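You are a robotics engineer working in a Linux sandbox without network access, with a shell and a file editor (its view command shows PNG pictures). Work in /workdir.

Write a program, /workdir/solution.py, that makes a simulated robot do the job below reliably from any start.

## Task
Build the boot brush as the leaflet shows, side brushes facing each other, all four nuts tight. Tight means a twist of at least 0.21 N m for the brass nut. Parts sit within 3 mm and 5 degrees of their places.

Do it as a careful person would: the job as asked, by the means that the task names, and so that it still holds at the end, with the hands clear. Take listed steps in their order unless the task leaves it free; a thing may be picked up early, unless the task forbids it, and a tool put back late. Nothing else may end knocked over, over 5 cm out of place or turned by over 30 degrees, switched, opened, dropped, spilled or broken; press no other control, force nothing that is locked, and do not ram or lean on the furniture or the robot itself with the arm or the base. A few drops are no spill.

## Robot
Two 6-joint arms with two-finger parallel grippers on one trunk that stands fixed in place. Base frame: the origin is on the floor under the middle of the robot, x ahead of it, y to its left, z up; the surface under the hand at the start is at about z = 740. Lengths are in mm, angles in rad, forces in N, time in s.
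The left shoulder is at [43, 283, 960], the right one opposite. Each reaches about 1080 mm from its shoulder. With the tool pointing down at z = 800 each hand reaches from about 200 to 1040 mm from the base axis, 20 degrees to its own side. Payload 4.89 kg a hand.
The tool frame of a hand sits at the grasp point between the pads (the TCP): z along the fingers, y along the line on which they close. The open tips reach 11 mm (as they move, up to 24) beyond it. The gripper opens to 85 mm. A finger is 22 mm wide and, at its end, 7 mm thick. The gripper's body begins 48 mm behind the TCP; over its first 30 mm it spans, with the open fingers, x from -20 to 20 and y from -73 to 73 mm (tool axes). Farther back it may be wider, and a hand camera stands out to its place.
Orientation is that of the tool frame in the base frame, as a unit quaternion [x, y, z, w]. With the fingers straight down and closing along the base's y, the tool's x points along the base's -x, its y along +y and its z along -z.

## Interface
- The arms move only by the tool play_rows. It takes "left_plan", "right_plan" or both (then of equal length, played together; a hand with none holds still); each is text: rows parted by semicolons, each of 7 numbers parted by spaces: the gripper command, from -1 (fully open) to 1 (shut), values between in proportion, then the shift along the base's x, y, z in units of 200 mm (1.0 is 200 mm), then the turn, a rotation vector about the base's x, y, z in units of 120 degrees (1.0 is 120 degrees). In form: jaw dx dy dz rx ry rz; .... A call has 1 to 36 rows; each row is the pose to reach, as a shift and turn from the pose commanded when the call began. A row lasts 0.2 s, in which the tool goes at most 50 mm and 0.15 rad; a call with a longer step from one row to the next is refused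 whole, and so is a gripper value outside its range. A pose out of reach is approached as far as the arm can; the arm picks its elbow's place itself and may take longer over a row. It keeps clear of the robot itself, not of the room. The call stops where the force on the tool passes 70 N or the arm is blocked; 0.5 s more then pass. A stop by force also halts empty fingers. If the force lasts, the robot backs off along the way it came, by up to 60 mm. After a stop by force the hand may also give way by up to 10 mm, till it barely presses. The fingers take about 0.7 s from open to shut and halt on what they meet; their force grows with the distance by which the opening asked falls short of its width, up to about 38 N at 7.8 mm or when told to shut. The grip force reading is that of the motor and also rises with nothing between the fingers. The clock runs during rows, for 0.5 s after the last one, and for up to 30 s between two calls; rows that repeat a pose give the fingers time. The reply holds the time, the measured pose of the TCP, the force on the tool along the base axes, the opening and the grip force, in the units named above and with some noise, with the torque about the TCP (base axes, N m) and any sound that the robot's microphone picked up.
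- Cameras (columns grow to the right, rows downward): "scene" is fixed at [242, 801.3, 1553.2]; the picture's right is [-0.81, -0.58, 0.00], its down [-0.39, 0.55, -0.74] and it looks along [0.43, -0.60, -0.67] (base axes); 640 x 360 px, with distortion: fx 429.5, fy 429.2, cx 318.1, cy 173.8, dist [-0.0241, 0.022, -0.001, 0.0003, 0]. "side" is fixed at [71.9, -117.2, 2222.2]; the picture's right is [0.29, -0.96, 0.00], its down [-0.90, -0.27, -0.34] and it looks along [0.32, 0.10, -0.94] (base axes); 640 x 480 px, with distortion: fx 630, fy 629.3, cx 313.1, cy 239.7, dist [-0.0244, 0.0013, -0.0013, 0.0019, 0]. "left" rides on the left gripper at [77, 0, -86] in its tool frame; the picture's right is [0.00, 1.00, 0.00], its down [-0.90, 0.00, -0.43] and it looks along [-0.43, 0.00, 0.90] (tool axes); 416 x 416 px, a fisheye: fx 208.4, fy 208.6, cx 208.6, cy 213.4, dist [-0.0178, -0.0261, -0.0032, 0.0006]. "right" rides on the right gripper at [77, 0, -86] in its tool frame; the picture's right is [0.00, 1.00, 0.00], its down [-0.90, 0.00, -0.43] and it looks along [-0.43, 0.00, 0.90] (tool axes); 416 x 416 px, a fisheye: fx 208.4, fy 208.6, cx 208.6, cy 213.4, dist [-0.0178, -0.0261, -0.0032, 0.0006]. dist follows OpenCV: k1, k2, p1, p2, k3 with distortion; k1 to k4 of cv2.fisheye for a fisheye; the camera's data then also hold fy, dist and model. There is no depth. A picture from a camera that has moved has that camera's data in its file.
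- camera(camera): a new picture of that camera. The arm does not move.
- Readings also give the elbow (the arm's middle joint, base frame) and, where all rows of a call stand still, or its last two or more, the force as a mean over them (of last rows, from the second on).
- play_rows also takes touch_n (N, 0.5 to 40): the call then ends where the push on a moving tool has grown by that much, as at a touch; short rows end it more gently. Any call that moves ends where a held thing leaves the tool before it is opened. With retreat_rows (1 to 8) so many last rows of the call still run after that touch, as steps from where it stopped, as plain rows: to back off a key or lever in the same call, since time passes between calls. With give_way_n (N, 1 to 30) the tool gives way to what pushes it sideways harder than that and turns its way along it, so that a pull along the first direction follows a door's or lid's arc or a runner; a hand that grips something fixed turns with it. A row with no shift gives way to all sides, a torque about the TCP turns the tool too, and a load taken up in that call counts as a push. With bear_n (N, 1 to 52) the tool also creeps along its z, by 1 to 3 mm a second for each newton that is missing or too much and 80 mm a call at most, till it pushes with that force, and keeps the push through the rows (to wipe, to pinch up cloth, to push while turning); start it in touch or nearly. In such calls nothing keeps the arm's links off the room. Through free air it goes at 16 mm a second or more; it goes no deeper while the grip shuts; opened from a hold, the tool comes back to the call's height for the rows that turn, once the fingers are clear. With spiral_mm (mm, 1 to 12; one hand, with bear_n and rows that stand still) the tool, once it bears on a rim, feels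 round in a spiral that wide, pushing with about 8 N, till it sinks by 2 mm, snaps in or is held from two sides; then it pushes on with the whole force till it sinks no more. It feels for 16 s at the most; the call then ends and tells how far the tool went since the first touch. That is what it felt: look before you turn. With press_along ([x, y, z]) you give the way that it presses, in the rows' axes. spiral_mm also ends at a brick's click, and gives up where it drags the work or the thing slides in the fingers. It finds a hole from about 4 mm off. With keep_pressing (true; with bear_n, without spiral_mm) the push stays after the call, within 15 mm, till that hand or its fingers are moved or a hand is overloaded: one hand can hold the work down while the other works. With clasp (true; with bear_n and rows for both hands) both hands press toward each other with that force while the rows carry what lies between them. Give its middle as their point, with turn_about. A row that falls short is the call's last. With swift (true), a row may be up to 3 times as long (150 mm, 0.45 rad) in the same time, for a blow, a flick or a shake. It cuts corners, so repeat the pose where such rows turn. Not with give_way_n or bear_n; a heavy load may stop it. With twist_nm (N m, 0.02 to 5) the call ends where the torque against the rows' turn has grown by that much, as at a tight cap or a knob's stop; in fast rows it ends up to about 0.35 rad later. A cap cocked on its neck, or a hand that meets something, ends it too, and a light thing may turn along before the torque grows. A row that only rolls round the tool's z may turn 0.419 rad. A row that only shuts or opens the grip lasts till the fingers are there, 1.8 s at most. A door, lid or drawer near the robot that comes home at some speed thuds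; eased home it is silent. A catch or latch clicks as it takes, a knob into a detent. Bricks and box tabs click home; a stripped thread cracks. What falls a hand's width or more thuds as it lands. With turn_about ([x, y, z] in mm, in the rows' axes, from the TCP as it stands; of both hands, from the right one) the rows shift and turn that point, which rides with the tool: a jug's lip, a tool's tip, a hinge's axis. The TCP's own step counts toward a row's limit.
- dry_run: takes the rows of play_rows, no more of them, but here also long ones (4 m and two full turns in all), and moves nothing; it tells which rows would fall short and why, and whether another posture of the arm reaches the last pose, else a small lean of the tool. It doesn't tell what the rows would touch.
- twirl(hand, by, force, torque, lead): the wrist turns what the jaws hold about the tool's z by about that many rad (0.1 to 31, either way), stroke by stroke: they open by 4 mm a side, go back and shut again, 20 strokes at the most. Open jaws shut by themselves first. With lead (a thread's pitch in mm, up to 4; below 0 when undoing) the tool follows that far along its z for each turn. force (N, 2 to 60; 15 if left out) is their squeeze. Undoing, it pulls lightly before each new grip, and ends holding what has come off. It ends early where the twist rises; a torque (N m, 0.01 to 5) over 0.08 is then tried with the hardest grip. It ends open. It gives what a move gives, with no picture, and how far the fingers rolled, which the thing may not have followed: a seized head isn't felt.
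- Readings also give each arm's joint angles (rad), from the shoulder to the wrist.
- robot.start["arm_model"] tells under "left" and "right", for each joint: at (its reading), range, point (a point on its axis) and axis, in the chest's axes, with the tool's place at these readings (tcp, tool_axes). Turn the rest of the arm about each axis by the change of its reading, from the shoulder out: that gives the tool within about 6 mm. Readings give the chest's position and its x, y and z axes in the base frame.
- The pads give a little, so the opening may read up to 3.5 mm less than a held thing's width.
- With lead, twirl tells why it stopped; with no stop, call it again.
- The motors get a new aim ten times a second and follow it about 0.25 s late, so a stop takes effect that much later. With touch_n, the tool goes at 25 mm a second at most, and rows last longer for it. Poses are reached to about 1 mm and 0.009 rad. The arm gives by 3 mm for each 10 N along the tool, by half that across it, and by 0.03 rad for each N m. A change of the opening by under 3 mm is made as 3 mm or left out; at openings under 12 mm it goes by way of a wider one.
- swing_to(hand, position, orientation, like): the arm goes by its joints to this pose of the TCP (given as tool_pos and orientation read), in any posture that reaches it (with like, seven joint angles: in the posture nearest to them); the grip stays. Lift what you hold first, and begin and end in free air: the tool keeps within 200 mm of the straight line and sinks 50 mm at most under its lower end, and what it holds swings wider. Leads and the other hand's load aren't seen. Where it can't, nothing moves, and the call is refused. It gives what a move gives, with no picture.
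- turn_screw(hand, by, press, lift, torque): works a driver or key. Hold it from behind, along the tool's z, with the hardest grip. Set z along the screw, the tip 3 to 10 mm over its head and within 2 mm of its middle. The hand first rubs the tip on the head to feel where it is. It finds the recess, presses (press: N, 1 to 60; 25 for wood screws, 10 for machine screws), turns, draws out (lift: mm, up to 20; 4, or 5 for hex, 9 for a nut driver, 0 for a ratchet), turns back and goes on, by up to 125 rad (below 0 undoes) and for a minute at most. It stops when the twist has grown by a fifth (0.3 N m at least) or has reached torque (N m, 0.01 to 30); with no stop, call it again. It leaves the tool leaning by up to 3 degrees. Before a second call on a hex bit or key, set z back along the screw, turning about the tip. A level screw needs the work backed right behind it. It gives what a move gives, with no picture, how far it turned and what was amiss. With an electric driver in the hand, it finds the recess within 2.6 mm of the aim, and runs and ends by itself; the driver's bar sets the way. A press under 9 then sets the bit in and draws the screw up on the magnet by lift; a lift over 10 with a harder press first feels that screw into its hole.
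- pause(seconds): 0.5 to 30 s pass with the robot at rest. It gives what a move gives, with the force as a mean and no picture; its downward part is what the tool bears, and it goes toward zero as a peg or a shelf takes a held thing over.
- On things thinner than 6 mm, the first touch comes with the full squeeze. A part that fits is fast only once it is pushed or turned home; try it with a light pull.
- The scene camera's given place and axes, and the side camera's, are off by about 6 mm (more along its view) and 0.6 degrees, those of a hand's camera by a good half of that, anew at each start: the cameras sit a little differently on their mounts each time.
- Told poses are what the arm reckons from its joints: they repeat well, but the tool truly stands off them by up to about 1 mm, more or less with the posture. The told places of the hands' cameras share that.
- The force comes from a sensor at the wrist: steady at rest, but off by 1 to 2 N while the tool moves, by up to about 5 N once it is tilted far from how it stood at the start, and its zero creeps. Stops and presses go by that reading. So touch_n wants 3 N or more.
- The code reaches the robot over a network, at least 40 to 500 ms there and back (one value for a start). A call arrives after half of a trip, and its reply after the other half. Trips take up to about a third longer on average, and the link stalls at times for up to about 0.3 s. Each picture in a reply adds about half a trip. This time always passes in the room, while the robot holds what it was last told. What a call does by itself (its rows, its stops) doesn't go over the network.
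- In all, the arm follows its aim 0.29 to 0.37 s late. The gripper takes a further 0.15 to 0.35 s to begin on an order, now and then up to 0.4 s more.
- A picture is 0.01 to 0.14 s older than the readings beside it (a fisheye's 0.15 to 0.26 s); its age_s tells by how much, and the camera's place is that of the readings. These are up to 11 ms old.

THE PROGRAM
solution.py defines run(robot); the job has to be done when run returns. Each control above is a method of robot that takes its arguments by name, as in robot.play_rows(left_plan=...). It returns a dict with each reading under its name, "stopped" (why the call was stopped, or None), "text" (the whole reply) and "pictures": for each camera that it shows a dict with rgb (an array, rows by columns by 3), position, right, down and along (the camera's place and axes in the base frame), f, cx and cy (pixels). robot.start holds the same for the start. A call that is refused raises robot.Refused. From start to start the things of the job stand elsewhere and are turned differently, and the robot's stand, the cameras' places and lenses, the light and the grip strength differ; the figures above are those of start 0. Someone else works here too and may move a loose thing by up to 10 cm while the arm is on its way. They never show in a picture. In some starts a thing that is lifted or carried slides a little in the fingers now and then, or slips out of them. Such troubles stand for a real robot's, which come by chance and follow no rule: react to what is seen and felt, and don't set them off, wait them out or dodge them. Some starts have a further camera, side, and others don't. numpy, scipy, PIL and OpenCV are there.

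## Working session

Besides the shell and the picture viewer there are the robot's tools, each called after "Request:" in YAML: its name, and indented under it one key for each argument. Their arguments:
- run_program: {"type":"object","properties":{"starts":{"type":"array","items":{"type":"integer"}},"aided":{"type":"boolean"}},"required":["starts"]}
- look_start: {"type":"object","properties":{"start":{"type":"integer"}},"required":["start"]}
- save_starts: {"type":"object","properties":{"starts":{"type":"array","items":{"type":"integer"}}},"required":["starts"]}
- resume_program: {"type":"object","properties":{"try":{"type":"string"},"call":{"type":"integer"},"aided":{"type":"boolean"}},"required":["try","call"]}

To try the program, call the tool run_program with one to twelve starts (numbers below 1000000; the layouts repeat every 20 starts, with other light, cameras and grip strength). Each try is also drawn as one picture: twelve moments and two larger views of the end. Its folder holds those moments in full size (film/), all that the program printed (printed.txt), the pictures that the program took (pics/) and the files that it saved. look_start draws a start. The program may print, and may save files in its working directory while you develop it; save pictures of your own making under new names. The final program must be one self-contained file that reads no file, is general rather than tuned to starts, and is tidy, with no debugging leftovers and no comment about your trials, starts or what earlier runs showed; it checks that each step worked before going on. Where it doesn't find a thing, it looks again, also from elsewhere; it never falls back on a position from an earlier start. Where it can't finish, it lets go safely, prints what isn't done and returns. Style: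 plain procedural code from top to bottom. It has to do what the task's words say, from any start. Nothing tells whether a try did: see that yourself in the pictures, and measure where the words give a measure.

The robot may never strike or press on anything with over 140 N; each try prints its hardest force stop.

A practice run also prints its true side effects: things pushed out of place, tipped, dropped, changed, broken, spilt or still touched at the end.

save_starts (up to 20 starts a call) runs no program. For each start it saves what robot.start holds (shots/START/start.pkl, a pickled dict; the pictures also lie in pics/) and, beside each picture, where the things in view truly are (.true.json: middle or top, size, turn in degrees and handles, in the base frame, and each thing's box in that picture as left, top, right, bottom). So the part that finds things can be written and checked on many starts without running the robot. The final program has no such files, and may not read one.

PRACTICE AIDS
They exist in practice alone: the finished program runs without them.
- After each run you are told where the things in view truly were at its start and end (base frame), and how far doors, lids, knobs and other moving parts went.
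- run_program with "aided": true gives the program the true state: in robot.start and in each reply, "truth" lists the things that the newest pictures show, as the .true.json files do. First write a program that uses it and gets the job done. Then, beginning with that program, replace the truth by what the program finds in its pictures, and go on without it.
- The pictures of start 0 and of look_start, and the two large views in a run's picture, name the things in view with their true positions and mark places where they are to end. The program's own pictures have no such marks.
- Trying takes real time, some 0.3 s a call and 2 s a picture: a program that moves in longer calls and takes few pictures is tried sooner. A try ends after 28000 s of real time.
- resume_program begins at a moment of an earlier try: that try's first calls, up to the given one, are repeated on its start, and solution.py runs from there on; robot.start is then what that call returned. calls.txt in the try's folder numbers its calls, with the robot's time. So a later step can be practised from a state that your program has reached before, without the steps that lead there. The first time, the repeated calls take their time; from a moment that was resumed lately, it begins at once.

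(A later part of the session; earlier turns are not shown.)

```bash
cd /workdir; cat src/20_vision.py
```

```text
# ---------------------------------------------------------------- pictures

def nominal_mount():
    """The hand camera's axes (right, down, along) and place in the hand's frame."""
    mount = frame(-77, 0, 86)
    mount[:3, :3] = [[0, 0.90316, 0.4293], [1, 0, 0], [0, 0.4293, -0.90316]]
    return mount


def make_view(arm, picture, hand, gap):
    """A hand camera's picture, its colours scaled so that the table looks alike in all."""
    rgb = picture["rgb"].astype(np.float32)
    red, green, blue = np.moveaxis(rgb, -1, 0)
    table = (blue > 1.12 * red + 6) & (green > red) & (blue > 50)
    if table.sum() > 500:
        rgb *= (TABLE_COLOUR / np.median(rgb[table], 0)).astype(np.float32)
    hand = hand.copy()
    axes = np.c_[picture["right"], picture["down"], picture["along"]]
    hand[:3, :3] = Rotation.from_matrix(axes @ nominal_mount()[:3, :3].T).as_matrix()
    return SimpleNamespace(
        arm=arm, rgb=rgb, hand=hand, gap=gap, held=[], dist=np.array(picture["dist"]),
        focal=np.array([picture["f"], picture["fy"]]), middle=np.array([picture["cx"], picture["cy"]]))


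def project(view, points):
    """Pixels of points that are given in the camera's frame."""
    across = norm(points[..., :2], axis=-1) + 1e-9
    angle = np.arctan2(across, points[..., 2])
    bend = np.polyval([*view.dist[::-1], 1], np.minimum(angle, 1.3) ** 2)
    return points[..., :2] * (angle * bend / across)[..., None] * view.focal + view.middle


def sample(image, pixels, mode=cv2.INTER_LINEAR):
    pixels = pixels.astype(np.float32)
    return cv2.remap(image, pixels[..., 0], pixels[..., 1], mode)


def in_picture(view, pixels):
    size = np.array(view.rgb.shape[1::-1])
    return norm(pixels - size / 2, axis=-1) < 0.47 * size.min()


def grown(boxes, by):
    return [(middle, half + by) for middle, half in boxes]


def finger_boxes(job, view):
    return boxes_at(inv(job.mount[view.arm]), grown(hand_boxes(view.gap), 1.5))


def own_boxes(job, view):
    """What the hand and its load put in the way of its camera, in the camera's frame."""
    return finger_boxes(job, view) + boxes_at(inv(job.mount[view.arm]), grown(view.held, 2))


def camera_pose(job, view):
    return view.hand @ job.mount[view.arm]


def materials(rgb):
    """For each material, how much each pixel looks like it, from 0 to 1."""
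    red, green, blue = np.moveaxis(rgb, -1, 0)
    total = red + green + blue + 6
    warm, yellow, light = (red - blue) / total, (green - (red + blue) / 2) / total, total / 3

    def over(value, low, high):
        return np.clip((value - low) / (high - low), 0, 1)

    wood = over(warm, 0.0, 0.08) * over(yellow, 0.04, 0.02)
    grey = over(warm, -0.11, -0.075) * over(warm, 0.09, 0.04)
    return {
        "table": over(warm, -0.06, -0.11) * over(light, 30, 50),
        "steel": grey * over(light, 100, 140),
        "paper": over(warm, -0.08, -0.04) * over(warm, 0.14, 0.09) * over(light, 90, 125),
        "brass": over(warm, 0.03, 0.12) * over(yellow, 0.015, 0.04),
        "beech": wood * over(yellow, -0.03, -0.015) * over(light, 70, 100),
        "board": wood * over(yellow, -0.005, -0.02) * over(light, 40, 58),
        "bristle": wood * over(warm, 0.1, 0.17) * over(light, 85, 62),
        "black": over(warm, -0.1, -0.05) * over(warm, 0.2, 0.13) * over(light, 60, 42),
        "hole": over(light, 60, 35),
    }


# ---------------------------------------------------------------- fitting a shape to its edges

def contour(edges, pose):
    """Where the edges run as the camera sees them, the way out from them, and which can show."""
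    corner, face, side = edges[:, :3], edges[:, 3:6], edges[:, 6:9]
    sight = unit(inv(pose)[:3, 3] - corner)
    facing, siding = ((normal * sight).sum(1, keepdims=True) for normal in (face, side))
    bulge = unit(np.where(facing * siding < 0, abs(siding) * face + abs(facing) * side, side))
    sharp = edges[:, 10:11] > 0
    shows = np.where(sharp, facing > 0.1, facing * siding < 0)
    return corner + edges[:, 11:] * (bulge - face - side), np.where(facing > 0, side, face), shows[:, 0]


def find_edges(view, shape, pose, blockers, reach):
    """Seek the shape's edges within reach pixels of where its pose in the camera puts them.

    Returns the points met, their pixels, the way out in the picture, and for all that were
    sought whether they were met and whether they bound the shape's length and its width.
    """
    edges = shape.edges
    points, outward, shows = contour(edges, pose)
    pixels = project(view, moved(pose, points))
    outside = moved(pose, edges[:, :3] + 1.2 * (edges[:, 3:6] + edges[:, 6:9]))
    shows &= in_picture(view, pixels) & ~hidden(outside, grown(boxes_at(pose, shape.boxes), -0.2))
    shows &= ~hidden(outside * np.where(edges[:, 9:10] == UNBLUE, 10, 1), blockers)
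    edges, points, outward, pixels = edges[shows], points[shows], outward[shows], pixels[shows]
    if not len(edges):
        return points, pixels, pixels, np.zeros((0, 3), bool)
    tangent, out = (unit(project(view, moved(pose, points + 0.1 * way)) - pixels)
                    for way in (np.cross(edges[:, 3:6], edges[:, 6:9]), outward))
    normal = tangent[:, ::-1] * [1, -1]
    normal *= np.sign((out * normal).sum(1))[:, None]

    blur = max(0.65, reach / 3.5)
    rim = int(10 * blur)
    steps = np.arange(-4 * reach - rim, 4 * reach + rim + 1) / 4
    grid = pixels[:, None] + normal[:, None] * steps[:, None]
    colours = sum(sample(view.rgb, grid + s * tangent[:, None], cv2.INTER_CUBIC) for s in (-0.7, 0.7)) / 2
    red, blue, shade = colours[..., 0], colours[..., 2], edges[:, 9:10].astype(int)
    profile = np.choose(shade, [red, red - 0.63 * blue, np.minimum(red, blue), -blue])
    fall = -4 * gaussian_filter1d(profile, 4 * blur, axis=1, order=1)
    before, after = np.roll(fall, 1, 1), np.roll(fall, -1, 1)
    table_beyond = np.roll(blue > 1.15 * red + 3, -int(4 * blur + 4), 1)
    peak = ((fall > before) & (fall >= after) & (fall * blur > 2.3) & (abs(steps) <= reach)
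            & (table_beyond | (shade != UNBLUE)))
    best = np.arange(len(edges)), (peak * fall / (1 + 0.7 * (steps / reach) ** 2)).argmax(1)
    offset = steps[best[1]] + ((before - after) / (8 * (before - 2 * fall + after) - 1e-9))[best]
    met, way = peak[best], abs(edges[:, 3:5] + edges[:, 6:8])
    return points[met], (pixels + normal * offset[:, None])[met], normal[met], np.c_[met, way > 0.6]


def fit_edges(views, shape, placing, blockers, spread, reaches):
    """Fit the parameters of placing(x, view), the shape's pose in that view's camera.

    spread is how far each parameter is expected to be from zero. Returns the
    parameters and the match: the share of the edges in view that were met within a pixel,
    lengthwise or across, whichever is less.
    """
    spread = np.array(spread, float)
    x = np.zeros(len(spread))
    for reach in reaches:
        found = [find_edges(view, shape, placing(x, view), blocks, reach)
                 for view, blocks in zip(views, blockers)]

        def misses(at):
            return np.concatenate([((project(view, moved(placing(at, view), points)) - pixels) * normal).sum(1)
                                   for view, (points, pixels, normal, _) in zip(views, found)])

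        miss = misses(x)
        slope = np.stack([(misses(x + d) - miss) / 1e-3 for d in np.diag(spread) * 1e-3], 1)
        step = np.zeros(len(x))
        for _ in range(6):
            weight = 1 / (1 + ((miss + slope @ step) / (0.25 * reach)) ** 2)
            step = -np.linalg.solve(slope.T @ (slope * weight[:, None]) + np.eye(len(x)),
                                    slope.T @ (miss * weight) + x / spread)
        x = x + step * spread
    met, *groups = np.concatenate([f[3] for f in found]).T
    met[met.copy()] = np.abs(misses(x)) < 1
    return x, min(met[group].sum() / max(6, group.sum()) for group in groups)


def boxes_of(things):
    return [part for thing in things if thing.holder is None for part in boxes_at(thing.pose, SHAPES[thing.kind].boxes)]


def others_than(job, *things):
    return [other for other in job.things if not any(other is thing for thing in things)]


def scene_boxes(job, without=()):
    return job.walls + boxes_of(others_than(job, *without))


def blockers_of(job, view, thing):
    others = grown(scene_boxes(job, [thing]), 1)
    return own_boxes(job, view) + boxes_at(inv(camera_pose(job, view)), others)


def fit_standing(job, views, thing, reaches=(7, 4, 2.5, 1.5, 1.5), spread=(10, 10, 0.05, 0.15)):
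    """Refine the place and heading of a thing that stands level. Returns its pose and the match."""
    def placing(x, view):
        return inv(camera_pose(job, view)) @ frame(*x[:3]) @ thing.pose @ frame(yaw=x[3])

    x, match = fit_edges(views, SHAPES[thing.kind], placing,
                         [blockers_of(job, view, thing) for view in views], spread, reaches)
    return frame(*x[:3]) @ thing.pose @ frame(yaw=x[3]), match


def fit_either_way(job, views, thing):
    """Fit a standing thing each way round in which it looks much alike. Returns the best pose and its match."""
    before, fits = thing.pose, []
    for flip in SHAPES[thing.kind].flips:
        put_at(job, thing, before @ flip)
        fits.append(fit_standing(job, views, thing))
    put_at(job, thing, before)
    return max(fits, key=lambda fit: fit[1])


def fit_held(job, view, thing):
    """The pose in the hand of a thing just gripped: the fingers centre it, but not along their width."""
    def placing(x, _):
        return inv(job.mount[view.arm]) @ frame(*x) @ thing.pose

    x, _ = fit_edges([view], SHAPES[thing.kind], placing, [finger_boxes(job, view)],
                     (2, 0.1, 0.05, 0.002), (5, 2.5, 1.5, 1.5))
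    return frame(*x) @ thing.pose


def fit_mount(job, views, base):
    """Fit the base's pose together with the true seat of the camera that took the views."""
    arm = views[0].arm

    def placing(x, view):
        return inv(camera_pose(job, view) @ frame(*x[4:])) @ frame(*x[:3]) @ base.pose @ frame(yaw=x[3])

    x, match = fit_edges(views, SHAPES["base"], placing, [blockers_of(job, view, base) for view in views],
                         [10, 10, 5, 0.1, 3, 3, 3, 0.007, 0.007, 0.007], (9, 6, 4, 2.5, 1.5, 1.5))
    return frame(*x[:3]) @ base.pose @ frame(yaw=x[3]), job.mount[arm] @ frame(*x[4:]), match


# ---------------------------------------------------------------- finding things

CELL = 2.5
GRID = np.meshgrid(np.arange(180, 1100, CELL), np.arange(-780, 820, CELL))


def plan_maps(job, views, height):
    """Maps of each material at this height over the table, and of where the air is free."""
    xs, ys = GRID[0][0], GRID[1][:, 0]
    grid = np.stack([*GRID, np.full(GRID[0].shape, job.table + height)], -1)
    sums, weights = {}, np.full(grid.shape[:2], 1e-3, np.float32)
    free = np.zeros(grid.shape[:2], np.float32)
    for view in views:
        camera = camera_pose(job, view)
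        near = np.s_[slice(*np.searchsorted(ys, camera[1, 3] + np.array([-420, 420]))),
                     slice(*np.searchsorted(xs, camera[0, 3] + np.array([-420, 420])))]
        points = moved(inv(camera), grid[near])
        pixels = project(view, points)
        steep = (camera[2, 3] - job.table - height) / norm(points, axis=-1)
        weight = sample(view.clear, pixels) * np.clip((steep - 0.66) / 0.34, 0, 1) ** 2
        for name, likeness in view.materials.items():
            seen = sample(likeness, pixels)
            sums.setdefault(name, np.zeros_like(free))[near] += weight * seen
            if name == "table":
                free[near] = np.maximum(free[near], seen * (weight > 0.02))
        weights[near] += weight
    return {name: total / weights for name, total in sums.items()}, free


def silhouette(view, boxes):
    """The pixels that boxes given in the camera's frame cover."""
    covered = np.zeros(view.rgb.shape[:2], np.uint8)
    for part in boxes:
        cv2.fillConvexPoly(covered, cv2.convexHull(project(view, skin([part], 20)).round().astype(np.int32)), 1)
    return covered > 0


def mark_materials(job, view):
    """Add to a view the materials that it shows and the pixels that the hand leaves clear."""
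    view.materials = materials(cv2.GaussianBlur(view.rgb, (0, 0), 0.6))
    rows, columns = np.indices(view.rgb.shape[:2])
    clear = in_picture(view, np.stack([columns, rows], -1)) & ~silhouette(view, own_boxes(job, view))
    view.clear = clear.astype(np.float32)


def stencil(rectangles, yaw, x, y, margin):
    """How far each of the cells x, y lies in the rectangles, grown by the margin and turned by yaw."""
    along, across = x * np.cos(yaw) + y * np.sin(yaw), y * np.cos(yaw) - x * np.sin(yaw)
    inside = [np.minimum.reduce([along - x0, x1 - along, across - y0, y1 - across])
              for x0, x1, y0, y1 in rectangles]
    return np.clip((np.max(inside, 0) + margin) / CELL + 0.5, 0, 1).astype(np.float32)


def candidates(maps, shape):
    """The places where the maps look most like the shape from above: score, x, y, yaw."""
    rectangles = [face[1] for face in shape.faces]
    radius = int(max(np.hypot(max(-r[0], r[1]), max(-r[2], r[3])) for r in rectangles) / CELL) + 7
    cells = np.meshgrid(*[np.arange(-radius, radius + 1) * CELL] * 2)
    free = maps[min(face[2] for face in shape.faces)][1]
    best, best_yaw = np.zeros_like(free), np.zeros_like(free)

    def mean_under(image, mask):
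        return np.maximum(cv2.filter2D(image, -1, mask / mask.sum(), borderType=cv2.BORDER_CONSTANT), 0)

    for yaw in np.radians(shape.yaws):
        shares = [mean_under(maps[height][0][material], stencil([bounds], yaw, *cells, -1.5))
                  for material, bounds, height in shape.faces]
        score = np.sqrt(np.min(shares, 0) * np.mean(shares, 0))
        if all(face[0] != "table" for face in shape.faces):
            score *= mean_under(free, stencil(rectangles, yaw, *cells, 10) - stencil(rectangles, yaw, *cells, 2.5)) ** 2
        best_yaw[score > best] = yaw
        best = np.maximum(best, score)
    found = []
    for _ in range(shape.count + 3):
        at = np.unravel_index(best.argmax(), best.shape)
        x, y = GRID[0][at], GRID[1][at]
        found.append((best[at], x, y, best_yaw[at]))
        best *= 1 - stencil(rectangles, best_yaw[at], GRID[0] - x, GRID[1] - y, 10)
    return found


def nearest_views(job, views, pose, count=3):
    return sorted(views, key=lambda view: norm((camera_pose(job, view) @ frame(z=80) - pose)[:2, 3]))[:count]


def overlaps(job, thing):
    """Whether the thing would stand inside another one."""
    others = scene_boxes(job, [thing])
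    return distance(skin(boxes_at(thing.pose, grown(SHAPES[thing.kind].boxes, -2)), 6), others) < 0


def missing(job, kind):
    return SHAPES[kind].count - sum(thing.kind == kind for thing in job.things)


def new_thing(kind, pose):
    """A thing in the room; while a hand holds it, its pose is given in that hand's frame.

    Its lie tells which way up it rests, and is None as long as that is in doubt.
    """
    return SimpleNamespace(kind=kind, pose=pose, lie="upright", holder=None, seat=None, home=None, width=None)


def forget(job, thing):
    job.things = others_than(job, thing)


def put_at(job, thing, pose):
    """Note a thing's new pose; what is built on the base goes along with it."""
    if thing is job.base:
        for other in job.things:
            if other.seat is not None:
                other.pose = pose @ inv(thing.pose) @ other.pose
    thing.pose = pose


def find_base(job, views):
    """Note where the views show the base. Returns whether they do."""
    fits, before = [], job.base.pose
    for _, x, y, yaw in candidates({BOARD_TOP: plan_maps(job, views, BOARD_TOP)}, SHAPES["base"]):
        put_at(job, job.base, frame(x, y, job.table, yaw))
        fits.append(fit_either_way(job, nearest_views(job, views, job.base.pose), job.base))
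    pose, match = max(fits, key=lambda fit: fit[1])
    put_at(job, job.base, pose if match > 0.35 else before)
    return match > 0.35


def check_things(job, views):
    """Forget the loose things that the views do not show upright in their places."""
    for thing in job.things:
        if thing is not job.base and thing.seat is None:
            thing.pose = at_height(thing.pose, job.table)
            pose, match = fit_standing(job, nearest_views(job, views, thing.pose), thing)
            if match > 0.5 and thing.lie == "upright":
                thing.pose = pose
            else:
                forget(job, thing)


def find_standing(job, views, kinds):
    """Add the missing things of these kinds that the views show standing upright."""
    shapes = {kind: SHAPES[kind] for kind in kinds if missing(job, kind)}
    maps = {height: plan_maps(job, views, height)
            for height in {face[2] for shape in shapes.values() for face in shape.faces}}
    found = []
    for kind, shape in shapes.items():
        for score, x, y, yaw in candidates(maps, shape):
            thing = new_thing(kind, frame(x, y, job.table, yaw))
            if score > 0.1 and not overlaps(job, thing):
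                thing.pose, match = fit_either_way(job, nearest_views(job, views, thing.pose), thing)
                found.append((match * score ** 0.3, thing))
    for merit, thing in sorted(found, key=lambda entry: -entry[0]):
        if merit > 0.35 and missing(job, thing.kind) and not overlaps(job, thing):
            job.things.append(thing)


def find_table(job, views):
    """Note the table top as a box, and the room beyond its ends and its far edge as walls."""
    seen = (plan_maps(job, views, 0)[0]["table"] > 0.7).astype(np.uint8)
    _, labels, sizes, _ = cv2.connectedComponentsWithStats(cv2.erode(seen, np.ones((5, 5), np.uint8)))
    top = labels == 1 + sizes[1:, cv2.CC_STAT_AREA].argmax()
    middle, size, degrees = cv2.minAreaRect(np.c_[GRID[0][top], GRID[1][top]].astype(np.float32))
    quarters = round(degrees / 90)
    x, y = np.roll(size, quarters) / 2
    pose = frame(*middle, job.table, np.radians(degrees - 90 * quarters))
    job.top = boxes_at(pose, [box(-x, x, -y, y, -20, 0)])
    job.walls = boxes_at(pose, [box(x + 25, x + 600, -y - 600, y + 600, 0, 1000)]
                         + [box(-x - 500, x + 25, s * (y + 100), s * (y + 600), 0, 1000) for s in (-1, 1)])
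```

```bash
cd /workdir; cat src/30_motion.py; cat dev/q.py; cat dev/build.sh; cat dev/pv2.py; ls dev
```

```text
# ---------------------------------------------------------------- moving the arms

class Trouble(Exception):
    """A step did not work out."""


def hand_pose(job, arm):
    pose = frame(*job.read[arm + "_tool_pos"])
    pose[:3, :3] = Rotation.from_quat(job.read[arm + "_orientation"]).as_matrix() @ np.diag([-1.0, 1, -1])
    return pose


def gap_of(job, arm):
    return job.read[arm + "_finger_gap"]


def play(job, arm, poses, **options):
    """Play the poses as rows. Returns why the robot stopped short, or None."""
    for first in range(0, len(poses), 20):
        aim, rows = job.aim[arm], []
        for pose in poses[first:first + 20]:
            turn = Rotation.from_matrix(pose[:3, :3] @ aim[:3, :3].T).as_rotvec() / (2 * np.pi / 3)
            rows.append(" ".join(f"{v:.5f}" for v in (job.jaw[arm], *(pose - aim)[:3, 3] / 200, *turn)))
        job.read = job.robot.play_rows(**{arm + "_plan": ";".join(rows)}, **options)
        job.aim[arm] = hand_pose(job, arm) if job.read["stopped"] else pose
        load = held_by(job, arm)
        if load and gap_of(job, arm) < load.width - 6:
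            forget(job, load)
            raise Trouble(f"the {load.kind} slipped out of the {arm} hand")
        if job.read["stopped"]:
            return job.read["stopped"]
    return None


def set_gap(job, arm, gap):
    """Open the fingers to this gap; at 0 they shut with their whole force."""
    job.jaw[arm] = float(np.clip(1 - gap / 42.6, -1, 1))
    play(job, arm, [job.aim[arm]])


def azimuth(arm, position):
    """The direction in which the arm stretches to hold its hand over this position."""
    x, y = position[0] - 60, position[1] - ARMS[arm] * 420
    return np.arctan2(y, x) + ARMS[arm] * np.arcsin(min(1, 133 / np.hypot(x, y)))


def wrist_of(pose):
    return moved(pose, (0, 0, 242))


def wrist_turn(arm, pose):
    return wrap(coords(pose)[3] - azimuth(arm, wrist_of(pose)))


def tilt_of(pose):
    return np.arccos(np.clip(pose[2, 2], -1, 1))


def between(arm, start, end, step=45.0):
    """Row poses along the straight line, the wrist turning within its range."""
    a, b = coords(start), coords(end)
    for row, pose in ((a, start), (b, end)):
        row[3] = wrist_turn(arm, pose) + azimuth(arm, wrist_of(pose)) - azimuth(arm, row)

    def rows(count):
        return [row + (0, 0, 0, azimuth(arm, row), 0, 0) for row in np.linspace(a, b, count + 1)]

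    swing = 20 * np.abs(np.diff(rows(20), axis=0))[:, 3:].sum(1).max()
    return [frame(*row) for row in rows(int(max(norm(b[:3] - a[:3]) / step, swing / 0.13)) + 1)[1:]]


def move(job, arm, *goals, step=45.0, rest=0):
    """Go through the goals in straight lines, through air that should be free."""
    poses = [job.aim[arm]]
    for goal in goals:
        if len(poses) == 1 or not np.allclose(goal, poses[-1]):
            poses += between(arm, poses[-1], goal, step)
    stopped = play(job, arm, poses[1:] + poses[-1:] * rest)
    if stopped or norm((hand_pose(job, arm) - poses[-1])[:3, 3]) > 4:
        job.aim[arm] = hand_pose(job, arm)
        raise Trouble(f"the {arm} hand did not get through: {stopped or 'out of reach'}")


def held_by(job, arm):
    return next((thing for thing in job.things if thing.holder == arm), None)


def load_boxes(job, arm):
    thing = held_by(job, arm)
    return boxes_at(thing.pose, SHAPES[thing.kind].boxes) if thing else []


def take_view(job, arm, settle=False):
    if settle:
        play(job, arm, [job.aim[arm]] * 2)
    picture = job.robot.camera(camera=arm)["pictures"][arm]
    view = make_view(arm, picture, hand_pose(job, arm), gap_of(job, arm))
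    view.held = load_boxes(job, arm)
    return view


# ---------------------------------------------------------------- keeping clear

SURVEY_HEIGHT, TALLEST_PART = 315.0, 105.0
SURVEY_SHIFTS = [(0, 0), (70, 110), (-110, -60)]
UPPER_ARM, FOREARM = 425.0, 392.0


def arm_frames(arm, pose):
    """The plane in which the arm stretches for this pose, and the wrist's frame, x away from the forearm."""
    plane = frame(60, ARMS[arm] * 420, 960, azimuth(arm, wrist_of(pose)))
    along = unit(np.cross(plane[:3, 1], pose[:3, 2]))
    wrist = np.eye(4)
    wrist[:3] = np.c_[along, plane[:3, 1], np.cross(along, plane[:3, 1]), wrist_of(pose)]
    return plane, wrist


def forearm_end(arm, pose):
    """How far out from the shoulder and how far above it the forearm ends."""
    plane, wrist = arm_frames(arm, pose)
    return moved(inv(plane) @ wrist, (-100, 0, 0))[[0, 2]]


def stretch(arm, pose):
    return norm(forearm_end(arm, pose))


def in_reach(arm, pose, spare=15):
    """Whether the arm can take this pose, clear of its own shoulder and of the other arm."""
    tilt, ends = tilt_of(pose), np.array([pose[:2, 3], wrist_of(pose)[:2]]) * (1, ARMS[arm])
    return (tilt < 0.96 and 145 + 30 * tilt + spare < stretch(arm, pose) < UPPER_ARM + FOREARM - spare
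            and abs(wrist_turn(arm, pose)) < 2.85 - 0.15 * tilt and (ends > (200, -310)).all()
            and norm(ends[1] - (60, 420)) > 235 + spare and norm(ends - (60, -420), axis=1).min() > 325 + spare)


@lru_cache
def finger_skin(gap):
    return skin(hand_boxes(gap), 6)


def hand_skin(gap, load=()):
    return np.r_[finger_skin(gap), skin([*load, *WRIST_BOXES], 8)]


WRIST_SKIN = skin([box(-160, 45, -55, 55, -60, 58), box(-160, -45, 55, 180, -60, 58)], 15)
FOREARM_SKIN = skin([box(-FOREARM, 0, -48, 48, -48, 48), box(-FOREARM - 60, -FOREARM + 60, -200, 50, -62, 62)], 15)


def arm_skin(arm, pose):
    """Points all over the wrist, the forearm and the elbow."""
    (plane, wrist), (x, z), mirror = arm_frames(arm, pose), forearm_end(arm, pose), (1, ARMS[arm], 1)
    bend = np.arccos(np.clip((x * x + z * z + FOREARM ** 2 - UPPER_ARM ** 2) / (2 * FOREARM * np.hypot(x, z)), -1, 1))
    forearm = plane @ frame(x, 0, z, pitch=bend - np.arctan2(z, x))
    return np.r_[moved(wrist, WRIST_SKIN * mirror), moved(forearm, FOREARM_SKIN * mirror)]


def least_gap(points, obstacles, least):
    """The least distance of the points from the obstacles, if that is less than the one given."""
    low, high = points.min(0), points.max(0)
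    for middle, half in obstacles:
        extent = np.abs(middle[:3, :3]) @ half + max(least, 0)
        if (middle[:3, 3] + extent > low).all() and (middle[:3, 3] - extent < high).all():
            near = points[(np.abs(points - middle[:3, 3]) < extent).all(1)]
            if len(near):
                least = min(least, distance(near, [(middle, half)]))
    return least


def clearance(job, arm, pose, points, obstacles):
    """How far the hand's points and the arm keep from the obstacles, 40 at most."""
    return least_gap(moved(pose, points), obstacles, least_gap(arm_skin(arm, pose), obstacles + job.top, 48) - 8)


def lowest_level(job, arm, start, end, low, points):
    """The lowest height from low up at which the hand gets from start to end with room to spare."""
    obstacles = scene_boxes(job) + job.top
    if norm((end - start)[:2, 3]) > 120:
        obstacles.append(box(0, 1500, -1000, 1000, job.table, job.table + TALLEST_PART))
    for z in np.arange(low, job.table + 480, 15):
        way = between(arm, at_height(start, z), at_height(end, z), 25)
        if not all(in_reach(arm, pose, 5) for pose in [at_height(start, z), *way]):
            break
        if all(clearance(job, arm, pose, points, obstacles) > 20 for pose in way):
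            return z
    return None


def route(job, arm, goal):
    """A clear way up, across and down to the goal, if need be by a place nearer to the robot; or None."""
    start, points = job.aim[arm], hand_skin(gap_of(job, arm), load_boxes(job, arm))
    if norm((goal - start)[:2]) < 1.5:
        return [goal]
    z = lowest_level(job, arm, start, goal, max(start[2, 3], goal[2, 3]), points)
    if z:
        return [at_height(start, z), at_height(goal, z), goal]
    for x, y in product((650, 500, 380), (start[1, 3], goal[1, 3], ARMS[arm] * 250)):
        hub = frame(x, y, 0, azimuth(arm, (x, y)) + (wrist_turn(arm, start) + wrist_turn(arm, goal)) / 2)
        z = lowest_level(job, arm, start, hub, start[2, 3], points)
        then = z and lowest_level(job, arm, hub, goal, goal[2, 3], points)
        if then:
            return [at_height(start, z), at_height(hub, z), at_height(hub, then), at_height(goal, then), goal]
    return None


def travel(job, arm, goal, rest=0):
    """Go to the goal by a clear way; a load is first lifted slowly."""
    way = route(job, arm, goal)
    if way is None:
        raise Trouble(f"no clear way for the {arm} hand")
    if held_by(job, arm) and way[0][2, 3] > job.aim[arm][2, 3] + 1:
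        move(job, arm, way[0], step=18)
    move(job, arm, *way, rest=rest)


def rise(job, arm):
    """Take the hand straight up, as far toward the height for looking round as it can go."""
    start = job.aim[arm]
    for z in np.arange(job.table + SURVEY_HEIGHT, start[2, 3], -15):
        if in_reach(arm, at_height(start, z), 5):
            return move(job, arm, at_height(start, z), step=20)


def park(job, arm):
    goal = frame(370, ARMS[arm] * 500, job.table + SURVEY_HEIGHT)
    if norm((job.aim[arm] - goal)[:3, 3]) > 5:
        travel(job, arm, goal)


def make_room(job, arm):
    """Take the other hand out of this one's way."""
    park(job, next(other for other in ARMS if other != arm))


def give_of(job, arm):
    """How far the hand is held up above where it is told to be: a measure of how hard it bears."""
    return (hand_pose(job, arm) - job.aim[arm])[2, 3]


def lower(job, arm, goal, force, step=2.0):
    """Go slowly down to the goal, or till the hand bears on something. Returns how far above the goal it stays."""
    for _ in range(8):
        if not play(job, arm, between(arm, job.aim[arm], goal, step), touch_n=force):
            break
        play(job, arm, [at_height(job.aim[arm], max(job.aim[arm][2, 3] - 3.5, goal[2, 3]))] * 2)
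        if give_of(job, arm) > 1.6:
            break
    z = hand_pose(job, arm)[2, 3]
    if give_of(job, arm) > 1:
        play(job, arm, [at_height(job.aim[arm], z - 0.4)])
    return z - goal[2, 3]


def land(job, arm, goal, points, within):
    """Come down on the goal again and again till these points of the hand are within so much of it."""
    aim = goal
    for attempt in range(10):
        move(job, arm, *[raised(aim, 3)] * (attempt > 0), aim, rest=1)
        miss = (moved(hand_pose(job, arm), points) - moved(goal, points))[:, :2]
        if norm(miss, axis=1).max() < within * (1 + 0.1 * attempt):
            break
        error = coords(hand_pose(job, arm)) - coords(goal)
        aim = frame(*(coords(aim) - 0.4 * np.r_[error[:2], 0, wrap(error[3]), 0, 0]))
import sys,pickle,glob,warnings,copy,time; warnings.simplefilter('ignore')
for _f in sorted(glob.glob('/workdir/src/*.py')): exec(open(_f).read())
np.set_printoptions(suppress=True,precision=1,linewidth=200)
def loadrun(d):
    L=pickle.load(open('/workdir/runs/'+d+'/log.pkl','rb')); job=SimpleNamespace(table=740.,mount=L['mount'],things=L['things'],walls=[],top=L.get('top',[]),setbacks=0,dice=np.random.default_rng(0))
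    job.base=job.things[0]
    for v in L['views']: v.rgb=v.rgb.astype(np.float32)
    return job,L['views']
def img(v,scale=1.5,crop=None,gain=1):
    im=np.clip(v.rgb*gain,0,255).astype(np.uint8)
    if crop: im=im[crop[1]:crop[3],crop[0]:crop[2]]
    return cv2.resize(im,None,fx=scale,fy=scale,interpolation=cv2.INTER_CUBIC)
def sheet(ims,cols,out='/workdir/dev/m.png'):
    h=max(i.shape[0] for i in ims); w=max(i.shape[1] for i in ims)
    W=np.zeros((h*((len(ims)+cols-1)//cols),w*min(cols,len(ims)),3),np.uint8)
    for k,i in enumerate(ims): W[h*(k//cols):h*(k//cols)+i.shape[0],w*(k%cols):w*(k%cols)+i.shape[1]]=i if i.ndim==3 else i[...,None]
    cv2.imwrite(out,W[...,::-1])
def c6(P): q=coords(P); q[3:]=np.degrees(q[3:]); return q.round()
cd /workdir; cat src/*.py > solution.py; [ "$1" = final ] || cat dev/wrap.py >> solution.py; python3 -c "exec(open('/workdir/solution.py').read())" && wc -l solution.py
import sys,glob,cv2,numpy as np,os
d=sys.argv[1]; ids=[int(a) for a in sys.argv[2].split(',')]; sc=float(sys.argv[3]) if len(sys.argv)>3 else .75; cols=int(sys.argv[4]) if len(sys.argv)>4 else 4
ims=[]
for i in ids:
    f=glob.glob('/workdir/runs/%s/pics/%03d_*.png'%(d,i))[0]; im=cv2.resize(cv2.imread(f),None,fx=sc,fy=sc,interpolation=cv2.INTER_AREA if sc<1 else cv2.INTER_CUBIC)
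    cv2.putText(im,os.path.basename(f)[:-4],(2,14),0,.5,(0,255,255),1); ims.append(im)
while len(ims)%cols: ims.append(ims[0]*0)
cv2.imwrite('/workdir/dev/m.png',np.vstack([np.hstack(ims[k:k+cols]) for k in range(0,len(ims),cols)]))
at.py
ba1.py
ba_base.py
build.sh
cam.py
collect.py
colstat.py
e_head.py
ed.py
fake.py
fake2.py
fell.pkl
final_a.py
h_drop.py
h_dry.py
h_rec.py
h_scoop.py
h_torque.py
last_full.py
lib0.py
m.png
m0.png
m2.png
m4.png
m7.png
meas.py
meas2.py
meas3.py
mont.py
o1.txt
o2.txt
pr.sh
pv.py
pv2.py
q.py
rec.sh
seq.py
slips.py
su.sh
sv.py
t_b2.py
t_block.py
t_car.py
t_det.py
t_fall.py
t_find.py
t_find2.py
t_fit.py
t_fit2.py
t_flip.py
t_leaf.py
t_leaf2.py
t_match.py
t_nut.py
t_nutfall.py
t_out.py
t_pinch.py
t_rail.py
t_scoop.py
t_sight.py
truth.py
v1_solution.py
vl.py
vv.py
wrap.py
x1.py
x2.py
x3.py
x4.py
x5.py
```

```bash
cd /workdir; grep -n "Looking\|STOP\|LIE\|SET DOWN\|PICK\|Not done\|Traceback" runs/028_start73/printed.txt | cut -c1-260 | head -60; echo; grep -n "Looking\|STOP\|LIE\|SET DOWN\|PICK\|Not done\|Traceback" runs/028_start74/printed.txt | cut -c1-260 | head -30; ls runs/028_start73 | head -20
```

```text
11:[ 245] PICK right sole brush upright [497.  58.] grip [ 8.  0. 28.] w 36 tilt 0 merit 0.0
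28:[ 335] PICK left sole brush upright [551. 251.] grip [ 8.  0. 28.] w 36 tilt 0 merit 0.0
45:[ 427] PICK left sole brush upright [733. 198.] grip [-8.  0. 28.] w 36 tilt 0 merit 0.0
61:[ 496] PICK left heel bar upright [604. 147.] grip [ 0.  0. 32.] w 16 tilt 0 merit 0.0
78:[ 588] PICK right cheek upright [ 626. -372.] grip [ 0. -8. 99.] w 15 tilt 0 merit 0.0
96:[ 695] PICK left cheek upright [894. 208.] grip [ 0. -8. 99.] w 15 tilt 0 merit 0.0
113:[ 779] PICK right side brush upright [ 568. -234.] grip [ 0.  0. 61.] w 72 tilt 0 merit 0.0
130:[ 874] PICK right side brush upright [ 783. -262.] grip [ 0.  0. 61.] w 72 tilt 0 merit 0.0
134:Looking again: the fingers did not close on the side brush.
143:[ 974] LIE side brush propped
151:[1039] LIE side brush propped
159:[1108] LIE side brush propped
160:[1108] PICK right side brush propped [ 869. -215.] grip [-0. -1. 25.] w 72.0 tilt 54 merit 0.3
161:Looking again: the fingers did not close on the side brush.
170:[1207] LIE side brush propped
178:[1272] LIE side brush propped
186:[1340] LIE side brush propped
187:[1340] PICK right side brush propped [ 868. -218.] grip [ 0.  2. 24.] w 72.0 tilt 47 merit -0.2
188:Looking again: the fingers did not close on the side brush.
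197:[1430] LIE side brush propped
205:[1494] LIE side brush propped
213:[1563] LIE side brush propped
214:[1563] PICK right side brush propped [ 872. -217.] grip [-0. -4. 27.] w 72.0 tilt 53 merit 0.2
215:Looking again: the fingers did not close on the side brush.
224:[1654] LIE side brush propped
232:[1718] LIE side brush propped
240:[1788] LIE side brush propped
241:[1788] PICK right side brush propped [ 874. -224.] grip [ 0.  1. 22.] w 72.0 tilt 51 merit 0.3
242:Looking again: the fingers did not close on the side brush.
251:[1879] LIE side brush propped
259:[1944] LIE side brush propped
267:[2013] LIE side brush propped
268:[2013] PICK right side brush propped [ 869. -217.] grip [ 0.  2. 24.] w 72.0 tilt 49 merit -0.2
269:Looking again: the fingers did not close on the side brush.
278:[2103] LIE side brush propped
286:[2168] LIE side brush propped
294:[2237] LIE side brush propped
295:[2237] PICK right side brush propped [ 867. -217.] grip [-0. -0. 27.] w 72.0 tilt 50 merit -0.1
296:Looking again: the fingers did not close on the side brush.
305:[2328] LIE side brush propped
313:[2393] LIE side brush propped
321:[2463] LIE side brush propped
322:[2463] PICK right side brush propped [ 871. -220.] grip [ 0.  6. 18.] w 72.0 tilt 44 merit -1.2
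323:Looking again: the fingers did not close on the side brush.
332:[2556] LIE side brush propped
340:[2622] LIE side brush propped
348:[2692] LIE side brush propped
349:[2692] PICK right side brush propped [ 871. -219.] grip [ 0.  4. 21.] w 72.0 tilt 46 merit -0.5
350:Looking again: the fingers did not close on the side brush.
359:[2784] LIE side brush propped
367:[2850] LIE side brush propped
375:[2919] LIE side brush propped
376:[2919] PICK right side brush propped [ 867. -206.] grip [-0.  4. 20.] w 72.0 tilt 48 merit -0.0
377:Looking again: the fingers did not close on the side brush.
386:[3016] LIE side brush propped
394:[3080] LIE side brush propped
402:[3148] LIE side brush propped
403:[3148] PICK right side brush propped [ 867. -214.] grip [ 0.  6. 25.] w 72.0 tilt 40 merit 1.4
404:Looking again: the fingers did not close on the side brush.
413:[3240] LIE side brush propped

9:[ 165] PICK left sole brush upright [539. 520.] grip [ 8.  0. 28.] w 36 tilt 0 merit 0.0
26:[ 237] PICK left sole brush upright [715. 311.] grip [-8.  0. 28.] w 36 tilt 0 merit 0.0
33:[ 262]   STOP call 138 [-0.2, -0.6, -0.2] [0.2, 1.2, -0.8] stopped in row 9 (left hand): the held thing left the tool; the commanded pose is now the measured one [720.9, 306.1, 942.8] [369.6, -499.6, 1055.3]
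35:Looking again: the sole brush slipped out of the left hand.
43:[ 339] LIE sole brush face down
44:[ 339] PICK left sole brush face down [760. 332.] grip [ 20. -23.  20.] w 40.0 tilt 37 merit -0.6
45:Looking again: no clear way for the left hand.
48:[ 393] SET DOWN sole brush face down [760. 332.]
56:[ 468] LIE sole brush face up
57:[ 468] PICK left sole brush face up [761. 331.] grip [-24.  20.  20.] w 40.0 tilt 37 merit -0.7
58:Looking again: no clear way for the left hand.
61:[ 517] SET DOWN sole brush face up [761. 331.]
69:[ 591] LIE sole brush face down
70:[ 591] PICK left sole brush face down [760. 332.] grip [ 20. -23.  20.] w 40.0 tilt 37 merit -0.6
72:[ 647] SET DOWN sole brush on the other end [690. 317.]
74:[ 670] LIE sole brush propped
75:[ 670] PICK left sole brush propped [686. 311.] grip [-49.   0.  25.] w 34.6 tilt 46 merit -2.3
77:[ 715] SET DOWN sole brush upright [555. 600.]
79:[ 744] LIE sole brush upright
80:[ 744] PICK left sole brush upright [542. 281.] grip [ 8.  0. 28.] w 36 tilt 0 merit 0.0
97:[ 818] PICK left sole brush upright [560. 597.] grip [-8.  0. 28.] w 36 tilt 0 merit 0.0
114:[ 884] PICK left heel bar upright [841. 133.] grip [ 0.  0. 32.] w 16 tilt 0 merit 0.0
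131:[ 951] PICK left cheek upright [700. 435.] grip [ 0. -8. 99.] w 15 tilt 0 merit 0.0
149:[1023] PICK right cheek upright [ 727. -274.] grip [ 0. -8. 99.] w 15 tilt 0 merit 0.0
167:[1118] PICK right side brush upright [ 709. -361.] grip [ 0.  0. 61.] w 72 tilt 0 merit 0.0
184:[1196] PICK left side brush upright [832.  15.] grip [ 0.  0. 61.] w 72 tilt 0 merit 0.0
191:[1223]   STOP call 641 [-0.1, -0.4, 0.1] [-0.7, 2.4, -0.1] stopped in row 9 (left hand): the held thing left the tool; the commanded pose is now the measured one [832.4, 15.5, 979.8] [369.6, -499.7, 1054.8]
193:Looking again: the side brush slipped out of the left hand.
201:[1304] LIE side brush propped
202:[1304] PICK left side brush propped [771.  75.] grip [ 4. 28. 30.] w 51.0 tilt 18 merit 4.3
calls.txt
film
film.png
log.pkl
pics
printed.txt
solution.py
```

```bash
cd /workdir; sed -n 128,165p runs/028_start73/printed.txt | cut -c1-250; cat dev/wrap.py; cat dev/ed.py; cat dev/seq.py
```

```text
[ 855]   probes 1 (0.2 -0.0 0.0 n9)>-5.7
[ 872]   lower press_home left 4.3 calls 2
[ 874] PICK right side brush upright [ 783. -262.] grip [ 0.  0. 61.] w 72 tilt 0 merit 0.0
[ 888]   fit side brush v [99, 100, 101] d [-0.29 -0.29 -0.01  0.02] m 0.99
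[ 888]   fit side brush v [101] d [ 0.17  0.03 -0.01 -0.01] m 1.00
[ 888]   fit side brush v [99, 100, 101] d [-0.   -0.   -0.01 -0.  ] m 0.99
Looking again: the fingers did not close on the side brush.
[ 901] STOCK
[ 958] base True [684.75 -67.27 740.46 -91.85]
[ 958] lost side brush None [ 783.2  -261.89]
[ 958] found [] missing ['side brush', 'leaflet']
[ 958]   fallen side brush v [110, 109, 111, 113] m 0.91 [ 687. -291.  770.] upside down lean 0 z 0 true [-2.  0. -1.] tilt 0
[ 958]   fallen side brush v [110, 111, 109, 105] m 1.04 [ 906. -193.  795.] face down lean 9 z 29 true [-224.   48.   43.] tilt 1
[ 958]   fallen side brush v [110, 111, 109, 105] m 0.95 [ 903. -192.  797.] face down lean 9 z 30 true [-221.   47.   41.] tilt 1
[ 974]   fallen side brush v [114, 115] m 0.88 [ 906. -220.  803.] face down lean 33 z 28 true [-221.  -71.  -34.] tilt 0
[ 974] LIE side brush propped
[1021] base True [684.85 -67.35 740.45 -91.81]
[1021] lost side brush propped [ 874.63 -227.07]
[1021] found [] missing ['side brush', 'leaflet']
[1021]   fallen side brush v [110, 123, 124, 109] m 0.85 [ 685. -291.  770.] upright lean 0 z 0 true [-0.  0. -1.] tilt 0
[1021]   fallen side brush v [124, 123, 110, 111] m 1.16 [ 894. -194.  838.] face down lean 36 z 62 true [-212.   49.   -0.] tilt 1
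[1021]   fallen side brush v [124, 111, 105, 118] m 0.92 [904.  -1. 861.] upright lean 17 z 85 true [-222. -144.  -23.] tilt 1
[1039]   fallen side brush v [127, 128] m 0.80 [ 900. -209.  836.] face down lean 28 z 63 true [-218.   64.    2.] tilt 1
[1039] LIE side brush propped
[1088] base True [684.94 -67.48 740.45 -91.79]
[1088] lost side brush propped [ 868.79 -215.23]
[1088] found [] missing ['side brush', 'leaflet']
[1088]   fallen side brush v [110, 136, 123, 137] m 0.87 [ 686. -291.  770.] upright lean 0 z 0 true [-1. -0. -1.] tilt 0
[1088]   fallen side brush v [124, 123, 110, 111] m 1.16 [ 894. -194.  838.] face down lean 36 z 62 true [-212.   49.   -0.] tilt 1
[1088]   fallen side brush v [124, 111, 105, 118] m 0.92 [904.  -1. 861.] upright lean 17 z 85 true [-222. -144.  -23.] tilt 1
[1108]   fallen side brush v [141, 142] m 0.80 [ 900. -209.  837.] face down lean 28 z 64 true [-218.   64.    1.] tilt 1
[1108] LIE side brush propped
[1108] PICK right side brush propped [ 869. -215.] grip [-0. -1. 25.] w 72.0 tilt 54 merit 0.3
Looking again: the fingers did not close on the side brush.
[1135] STOCK
[1189] base True [684.78 -67.24 740.45 -91.85]
[1189] lost side brush None [ 869.16 -214.68]
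[1189] found [] missing ['side brush', 'leaflet']


# ---- dev logging
import pickle, traceback, copy
import warnings; warnings.simplefilter('ignore')
np.set_printoptions(suppress=True, precision=2, linewidth=220)
_V = []
_J = []
def _log(*a):
    j = _J[0] if _J else None
    print('[%4.0f]' % (j.read['time_s'] if j else 0), *a)
def _c(P):
    c = coords(P); c[3:] = np.degrees(c[3:]); return c
def _wrap(name, after=None, before=None):
    f = globals()[name]
    def g(*a, **k):
        if not _J and hasattr(a[0], 'robot'): _J.append(a[0])
        s = before(*a, **k) if before else None
        r = f(*a, **k)
        if after: after(r, s, *a, **k)
        return r
    globals()[name] = g
_T = []
_NM = {'boot brush base': 'base', 'wooden cheek': 'cheek', 'brass nut': 'nut', 'boot brush leaflet': 'leaflet'}
_CE = {'sole brush': (0, 0, 20), 'heel bar': (0, 0, 16.6), 'cheek': (0, 0, 52.5), 'side brush': (0, 16, 29.5), 'top rail': (0, 0, 4), 'nut': (0, 0, 7)}
def _true_held(job, arm):
    t = held_by(job, arm); H = hand_pose(job, arm); c = moved(H @ t.pose, _CE[t.kind])
    L = [u for u in _T[0] if _NM.get(u['name'], u['name']) == t.kind]
    if not L: return 'unseen'
    u = min(L, key=lambda u: norm(c - u['centre']))
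    return '%s tilt %s' % (((np.array(u['centre']) - c) @ H[:3, :3]).round(1), u['tilt'])
def _view(r, s, job, arm, **k):
    r.id = len(_V); r.time = job.read['time_s']; r.things = copy.deepcopy(job.things)
    r.truth = _T[0] if _T else None
    if r.truth and held_by(job, arm): _log('  true', _true_held(job, arm))
    v = copy.copy(r); v.rgb = np.clip(r.rgb, 0, 255).astype(np.uint8); v.fits = r.fits = []; _V.append(v)
_wrap('take_view', _view)
def _fs(r, s, job, views, thing, *a, **k):
    if _FIND: return
    for v in views: v.fits.append((thing.kind, r[0], False))
    _log('  fit', thing.kind, 'v', [v.id for v in views], 'd', _c(inv(thing.pose) @ r[0])[:4], 'm %.2f' % r[1])
_FIND = []
_wrap('fit_standing', _fs)
def _fh(r, s, job, view, thing, *a, **k):
    view.fits.append((thing.kind, r, True))
    _log('  held', thing.kind, 'v', view.id, 'd', _c(r @ inv(thing.pose))[0].round(2), 'gap', view.gap)
_wrap('fit_held', _fh)
def _ft(r, s, job, *a):
    _FIND.clear(); _log('found', [(t.kind, *(int(round(v)) for v in _c(t.pose)[[0, 1, 3]])) for t in job.things if not any(t is u for u in s)], 'missing', [k for k in SHAPES if missing(job, k)])
_wrap('find_standing', _ft, lambda job, *a: _FIND.append(1) or list(job.things))
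_wrap('check_things', lambda r, s, job, *a: (_FIND.clear(), [_log('lost', t.kind, t.lie, _c(t.pose)[:2]) for t in s if not any(t is u for u in job.things)]), lambda job, *a: _FIND.append(1) or list(job.things))
def _near_true(kind, c):
    L = [u for u in (_T[0] if _T else []) if _NM.get(u['name'], u['name']) == kind]
    if not L: return ''
    u = min(L, key=lambda u: norm(c - u['centre'])); return 'true %s tilt %s' % ((np.array(u['centre']) - c).round(), u['tilt'])
def _ff(r, s, job, views, thing):
    c = moved(r[1], middle_of(thing.kind))
    for v in views: v.__dict__.setdefault('fits', []).append((thing.kind, r[1], 'fallen'))
    _log('  fallen', thing.kind, 'v', [v.id for v in views], 'm %.2f' % r[0], c.round(), lie_of(r[1]), 'lean %.0f' % np.degrees(np.arccos(min(1, LIES[lie_of(r[1])][2, :3] @ r[1][2, :3]))), 'z %.0f' % (heights_of(thing.kind, r[1]).min() - job.table), _near_true(thing.kind, c))
_wrap('fit_fallen', _ff)
_wrap('settle_lie', lambda r, s, job, views, t, p: _log('LIE', t.kind, t.lie))
_wrap('find_base', lambda r, s, job, *a: (_FIND.clear(), _log('base', r, _c(job.base.pose)[:4])), lambda job, *a: _FIND.append(1))
_wrap('set_down', lambda r, s, job, arm, p: _log('SET DOWN', s.kind, lie_of(s.pose), s.pose[:2, 3].round()), lambda job, arm, p: held_by(job, arm))
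_wrap('take_stock', None, lambda job: _log('STOCK'))
_wrap('fit_mount', lambda r, s, job, views, base: _log('mount', views[0].arm, len(views), _c(r[0])[:4], _c(inv(nominal_mount()) @ r[1]), '%.2f' % r[2]))
_wrap('pick', None, lambda job, arm, t, grip: _log('PICK', arm, t.kind, t.lie, t.pose[:2, 3].round(), 'grip', grip.pose[:3, 3].round(), 'w', grip.width, 'tilt %.0f' % np.degrees(tilt_of(t.pose @ grip.pose)), 'merit %.1f' % grip.merit))
_wrap('fit', None, lambda job, arm, t, seat: _log('PLACE', arm, t.kind, _c(seat)[:4]))
import sys
def _lower(r, s, job, arm, *a, **k):
    who = sys._getframe(2).f_code.co_name
    if r > 1.2 or _N[0] - s[0] > s[1] + 2: _log('  lower', who, 'left %.1f' % r, 'calls', _N[0] - s[0] - s[1])
_wrap('lower', _lower, lambda job, arm, goal, force, step=2.0: (_N[0], 1))
_N = [0]
def _play(r, s, job, arm, poses, **k):
    _N[0] += 1
    pass
    if _ENTER and len(poses) == 2 and poses[0] is poses[1] and not _LAND:
        if len(_ENTER) > 1: _ENTER[-1] = _ENTER[-1].split('>')[0] + '>%.1f' % (hand_pose(job, arm)[2, 3] - _ENTER[0])
_ENTER = []; _LAND = []
_wrap('play', _play)
def _land(r, s, job, arm, goal, points, within):
    _LAND.clear()
    if _ENTER:
        e = _c(inv(_G[0]) @ hand_pose(job, arm)); _ENTER.append('(%.1f %.1f %.1f n%d)' % (e[0], e[1], e[3], _N[0] - s))
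_wrap('land', _land, lambda *a: _LAND.append(1) or _N[0])
_G = []
_enter = enter
def enter(job, arm, thing, seat):
    _G[:] = [seat @ frame(z=HANDLING[thing.kind].entry) @ inv(thing.pose)]; _ENTER[:] = [_G[0][2, 3]]
    try: return _enter(job, arm, thing, seat)
    finally:
        _log('  probes', len(_ENTER) - 1, *(_ENTER[1:] if len(_ENTER) < 6 else _ENTER[1:3] + ['..'] + _ENTER[-2:])); _ENTER.clear()
_run = run
class _R:
    def __init__(s, r): s.r = r; s.n = 0
    def __getattr__(s, n):
        f = getattr(s.r, n)
        if n in ('start', 'Refused'): return f
        def g(**k):
            r = f(**k); s.n += 1
            if 'truth' in r: _T[:] = [r['truth']]
            if r.get('stopped') and 'as was asked' not in r['stopped'] and n != 'twirl': _log('  STOP call', s.n, r['left_wrist_force'], r['right_wrist_force'], r['stopped'], r['left_tool_pos'], r['right_tool_pos'])
            extra = {q: r[q] for q in r if not q.startswith(('left', 'right', 'chest', 'time', 'truth', 'text', 'pictures', 'stopped', 'taken'))}
            if n == 'twirl':
                a = k['hand']; _log('  twirl', r[a + '_tool_pos'][2], r[a + '_wrist_force'], r[a + '_finger_gap'], '|', r['stopped'], '|', extra)
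            elif extra: _log('  extra call', s.n, extra)
            return r
        return g
def run(robot):
    try: _run(_R(robot))
    except Exception: print(traceback.format_exc()[-450:])
    finally:
        if _J: pickle.dump(dict(views=_V, mount=_J[0].mount, things=_J[0].things, top=_J[0].top), open('log.pkl', 'wb'))
        print('\n' * 3 + ' ' * 2500)
def sub(path, *pairs):
    s=open(path).read()
    for a,b in pairs:
        assert s.count(a)==1,(path,a,s.count(a))
        s=s.replace(a,b)
    open(path,'w').write(s)
def cut(path,start,end,new):
    s=open(path).read(); a=s.index(start); b=s.index(end,a) if end else len(s)
    open(path,'w').write(s[:a]+new+s[b:])
S,V,F,M,J=['/workdir/src/%s.py'%n for n in ('10_shapes','20_vision','25_fallen','30_motion','40_job')]
import sys,glob,os,json,numpy as np
d=sys.argv[1]
fs=sorted((f for f in glob.glob('/workdir/runs/%s/pics/*.json'%d) if not os.path.basename(f).startswith('000')),key=lambda f:int(os.path.basename(f).split('_')[0]))
out=[];last=None
for f in fs:
    j=json.load(open(f)); p=j.get('position') or j['camera']['position']; n=os.path.basename(f)[:-5]
    out.append((n,p))
# a survey begins with the left hand high at y about 450
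k=0
for i,(n,p) in enumerate(out):
    if 'left' in n and abs(p[2]-1141)<6 and abs(p[1]-450)<6 and p[0]<420: print('survey at',n,'after',[q for q,_ in out[max(0,i-3):i]],'then',[q for q,_ in out[i+1:i+18]][::2])
```

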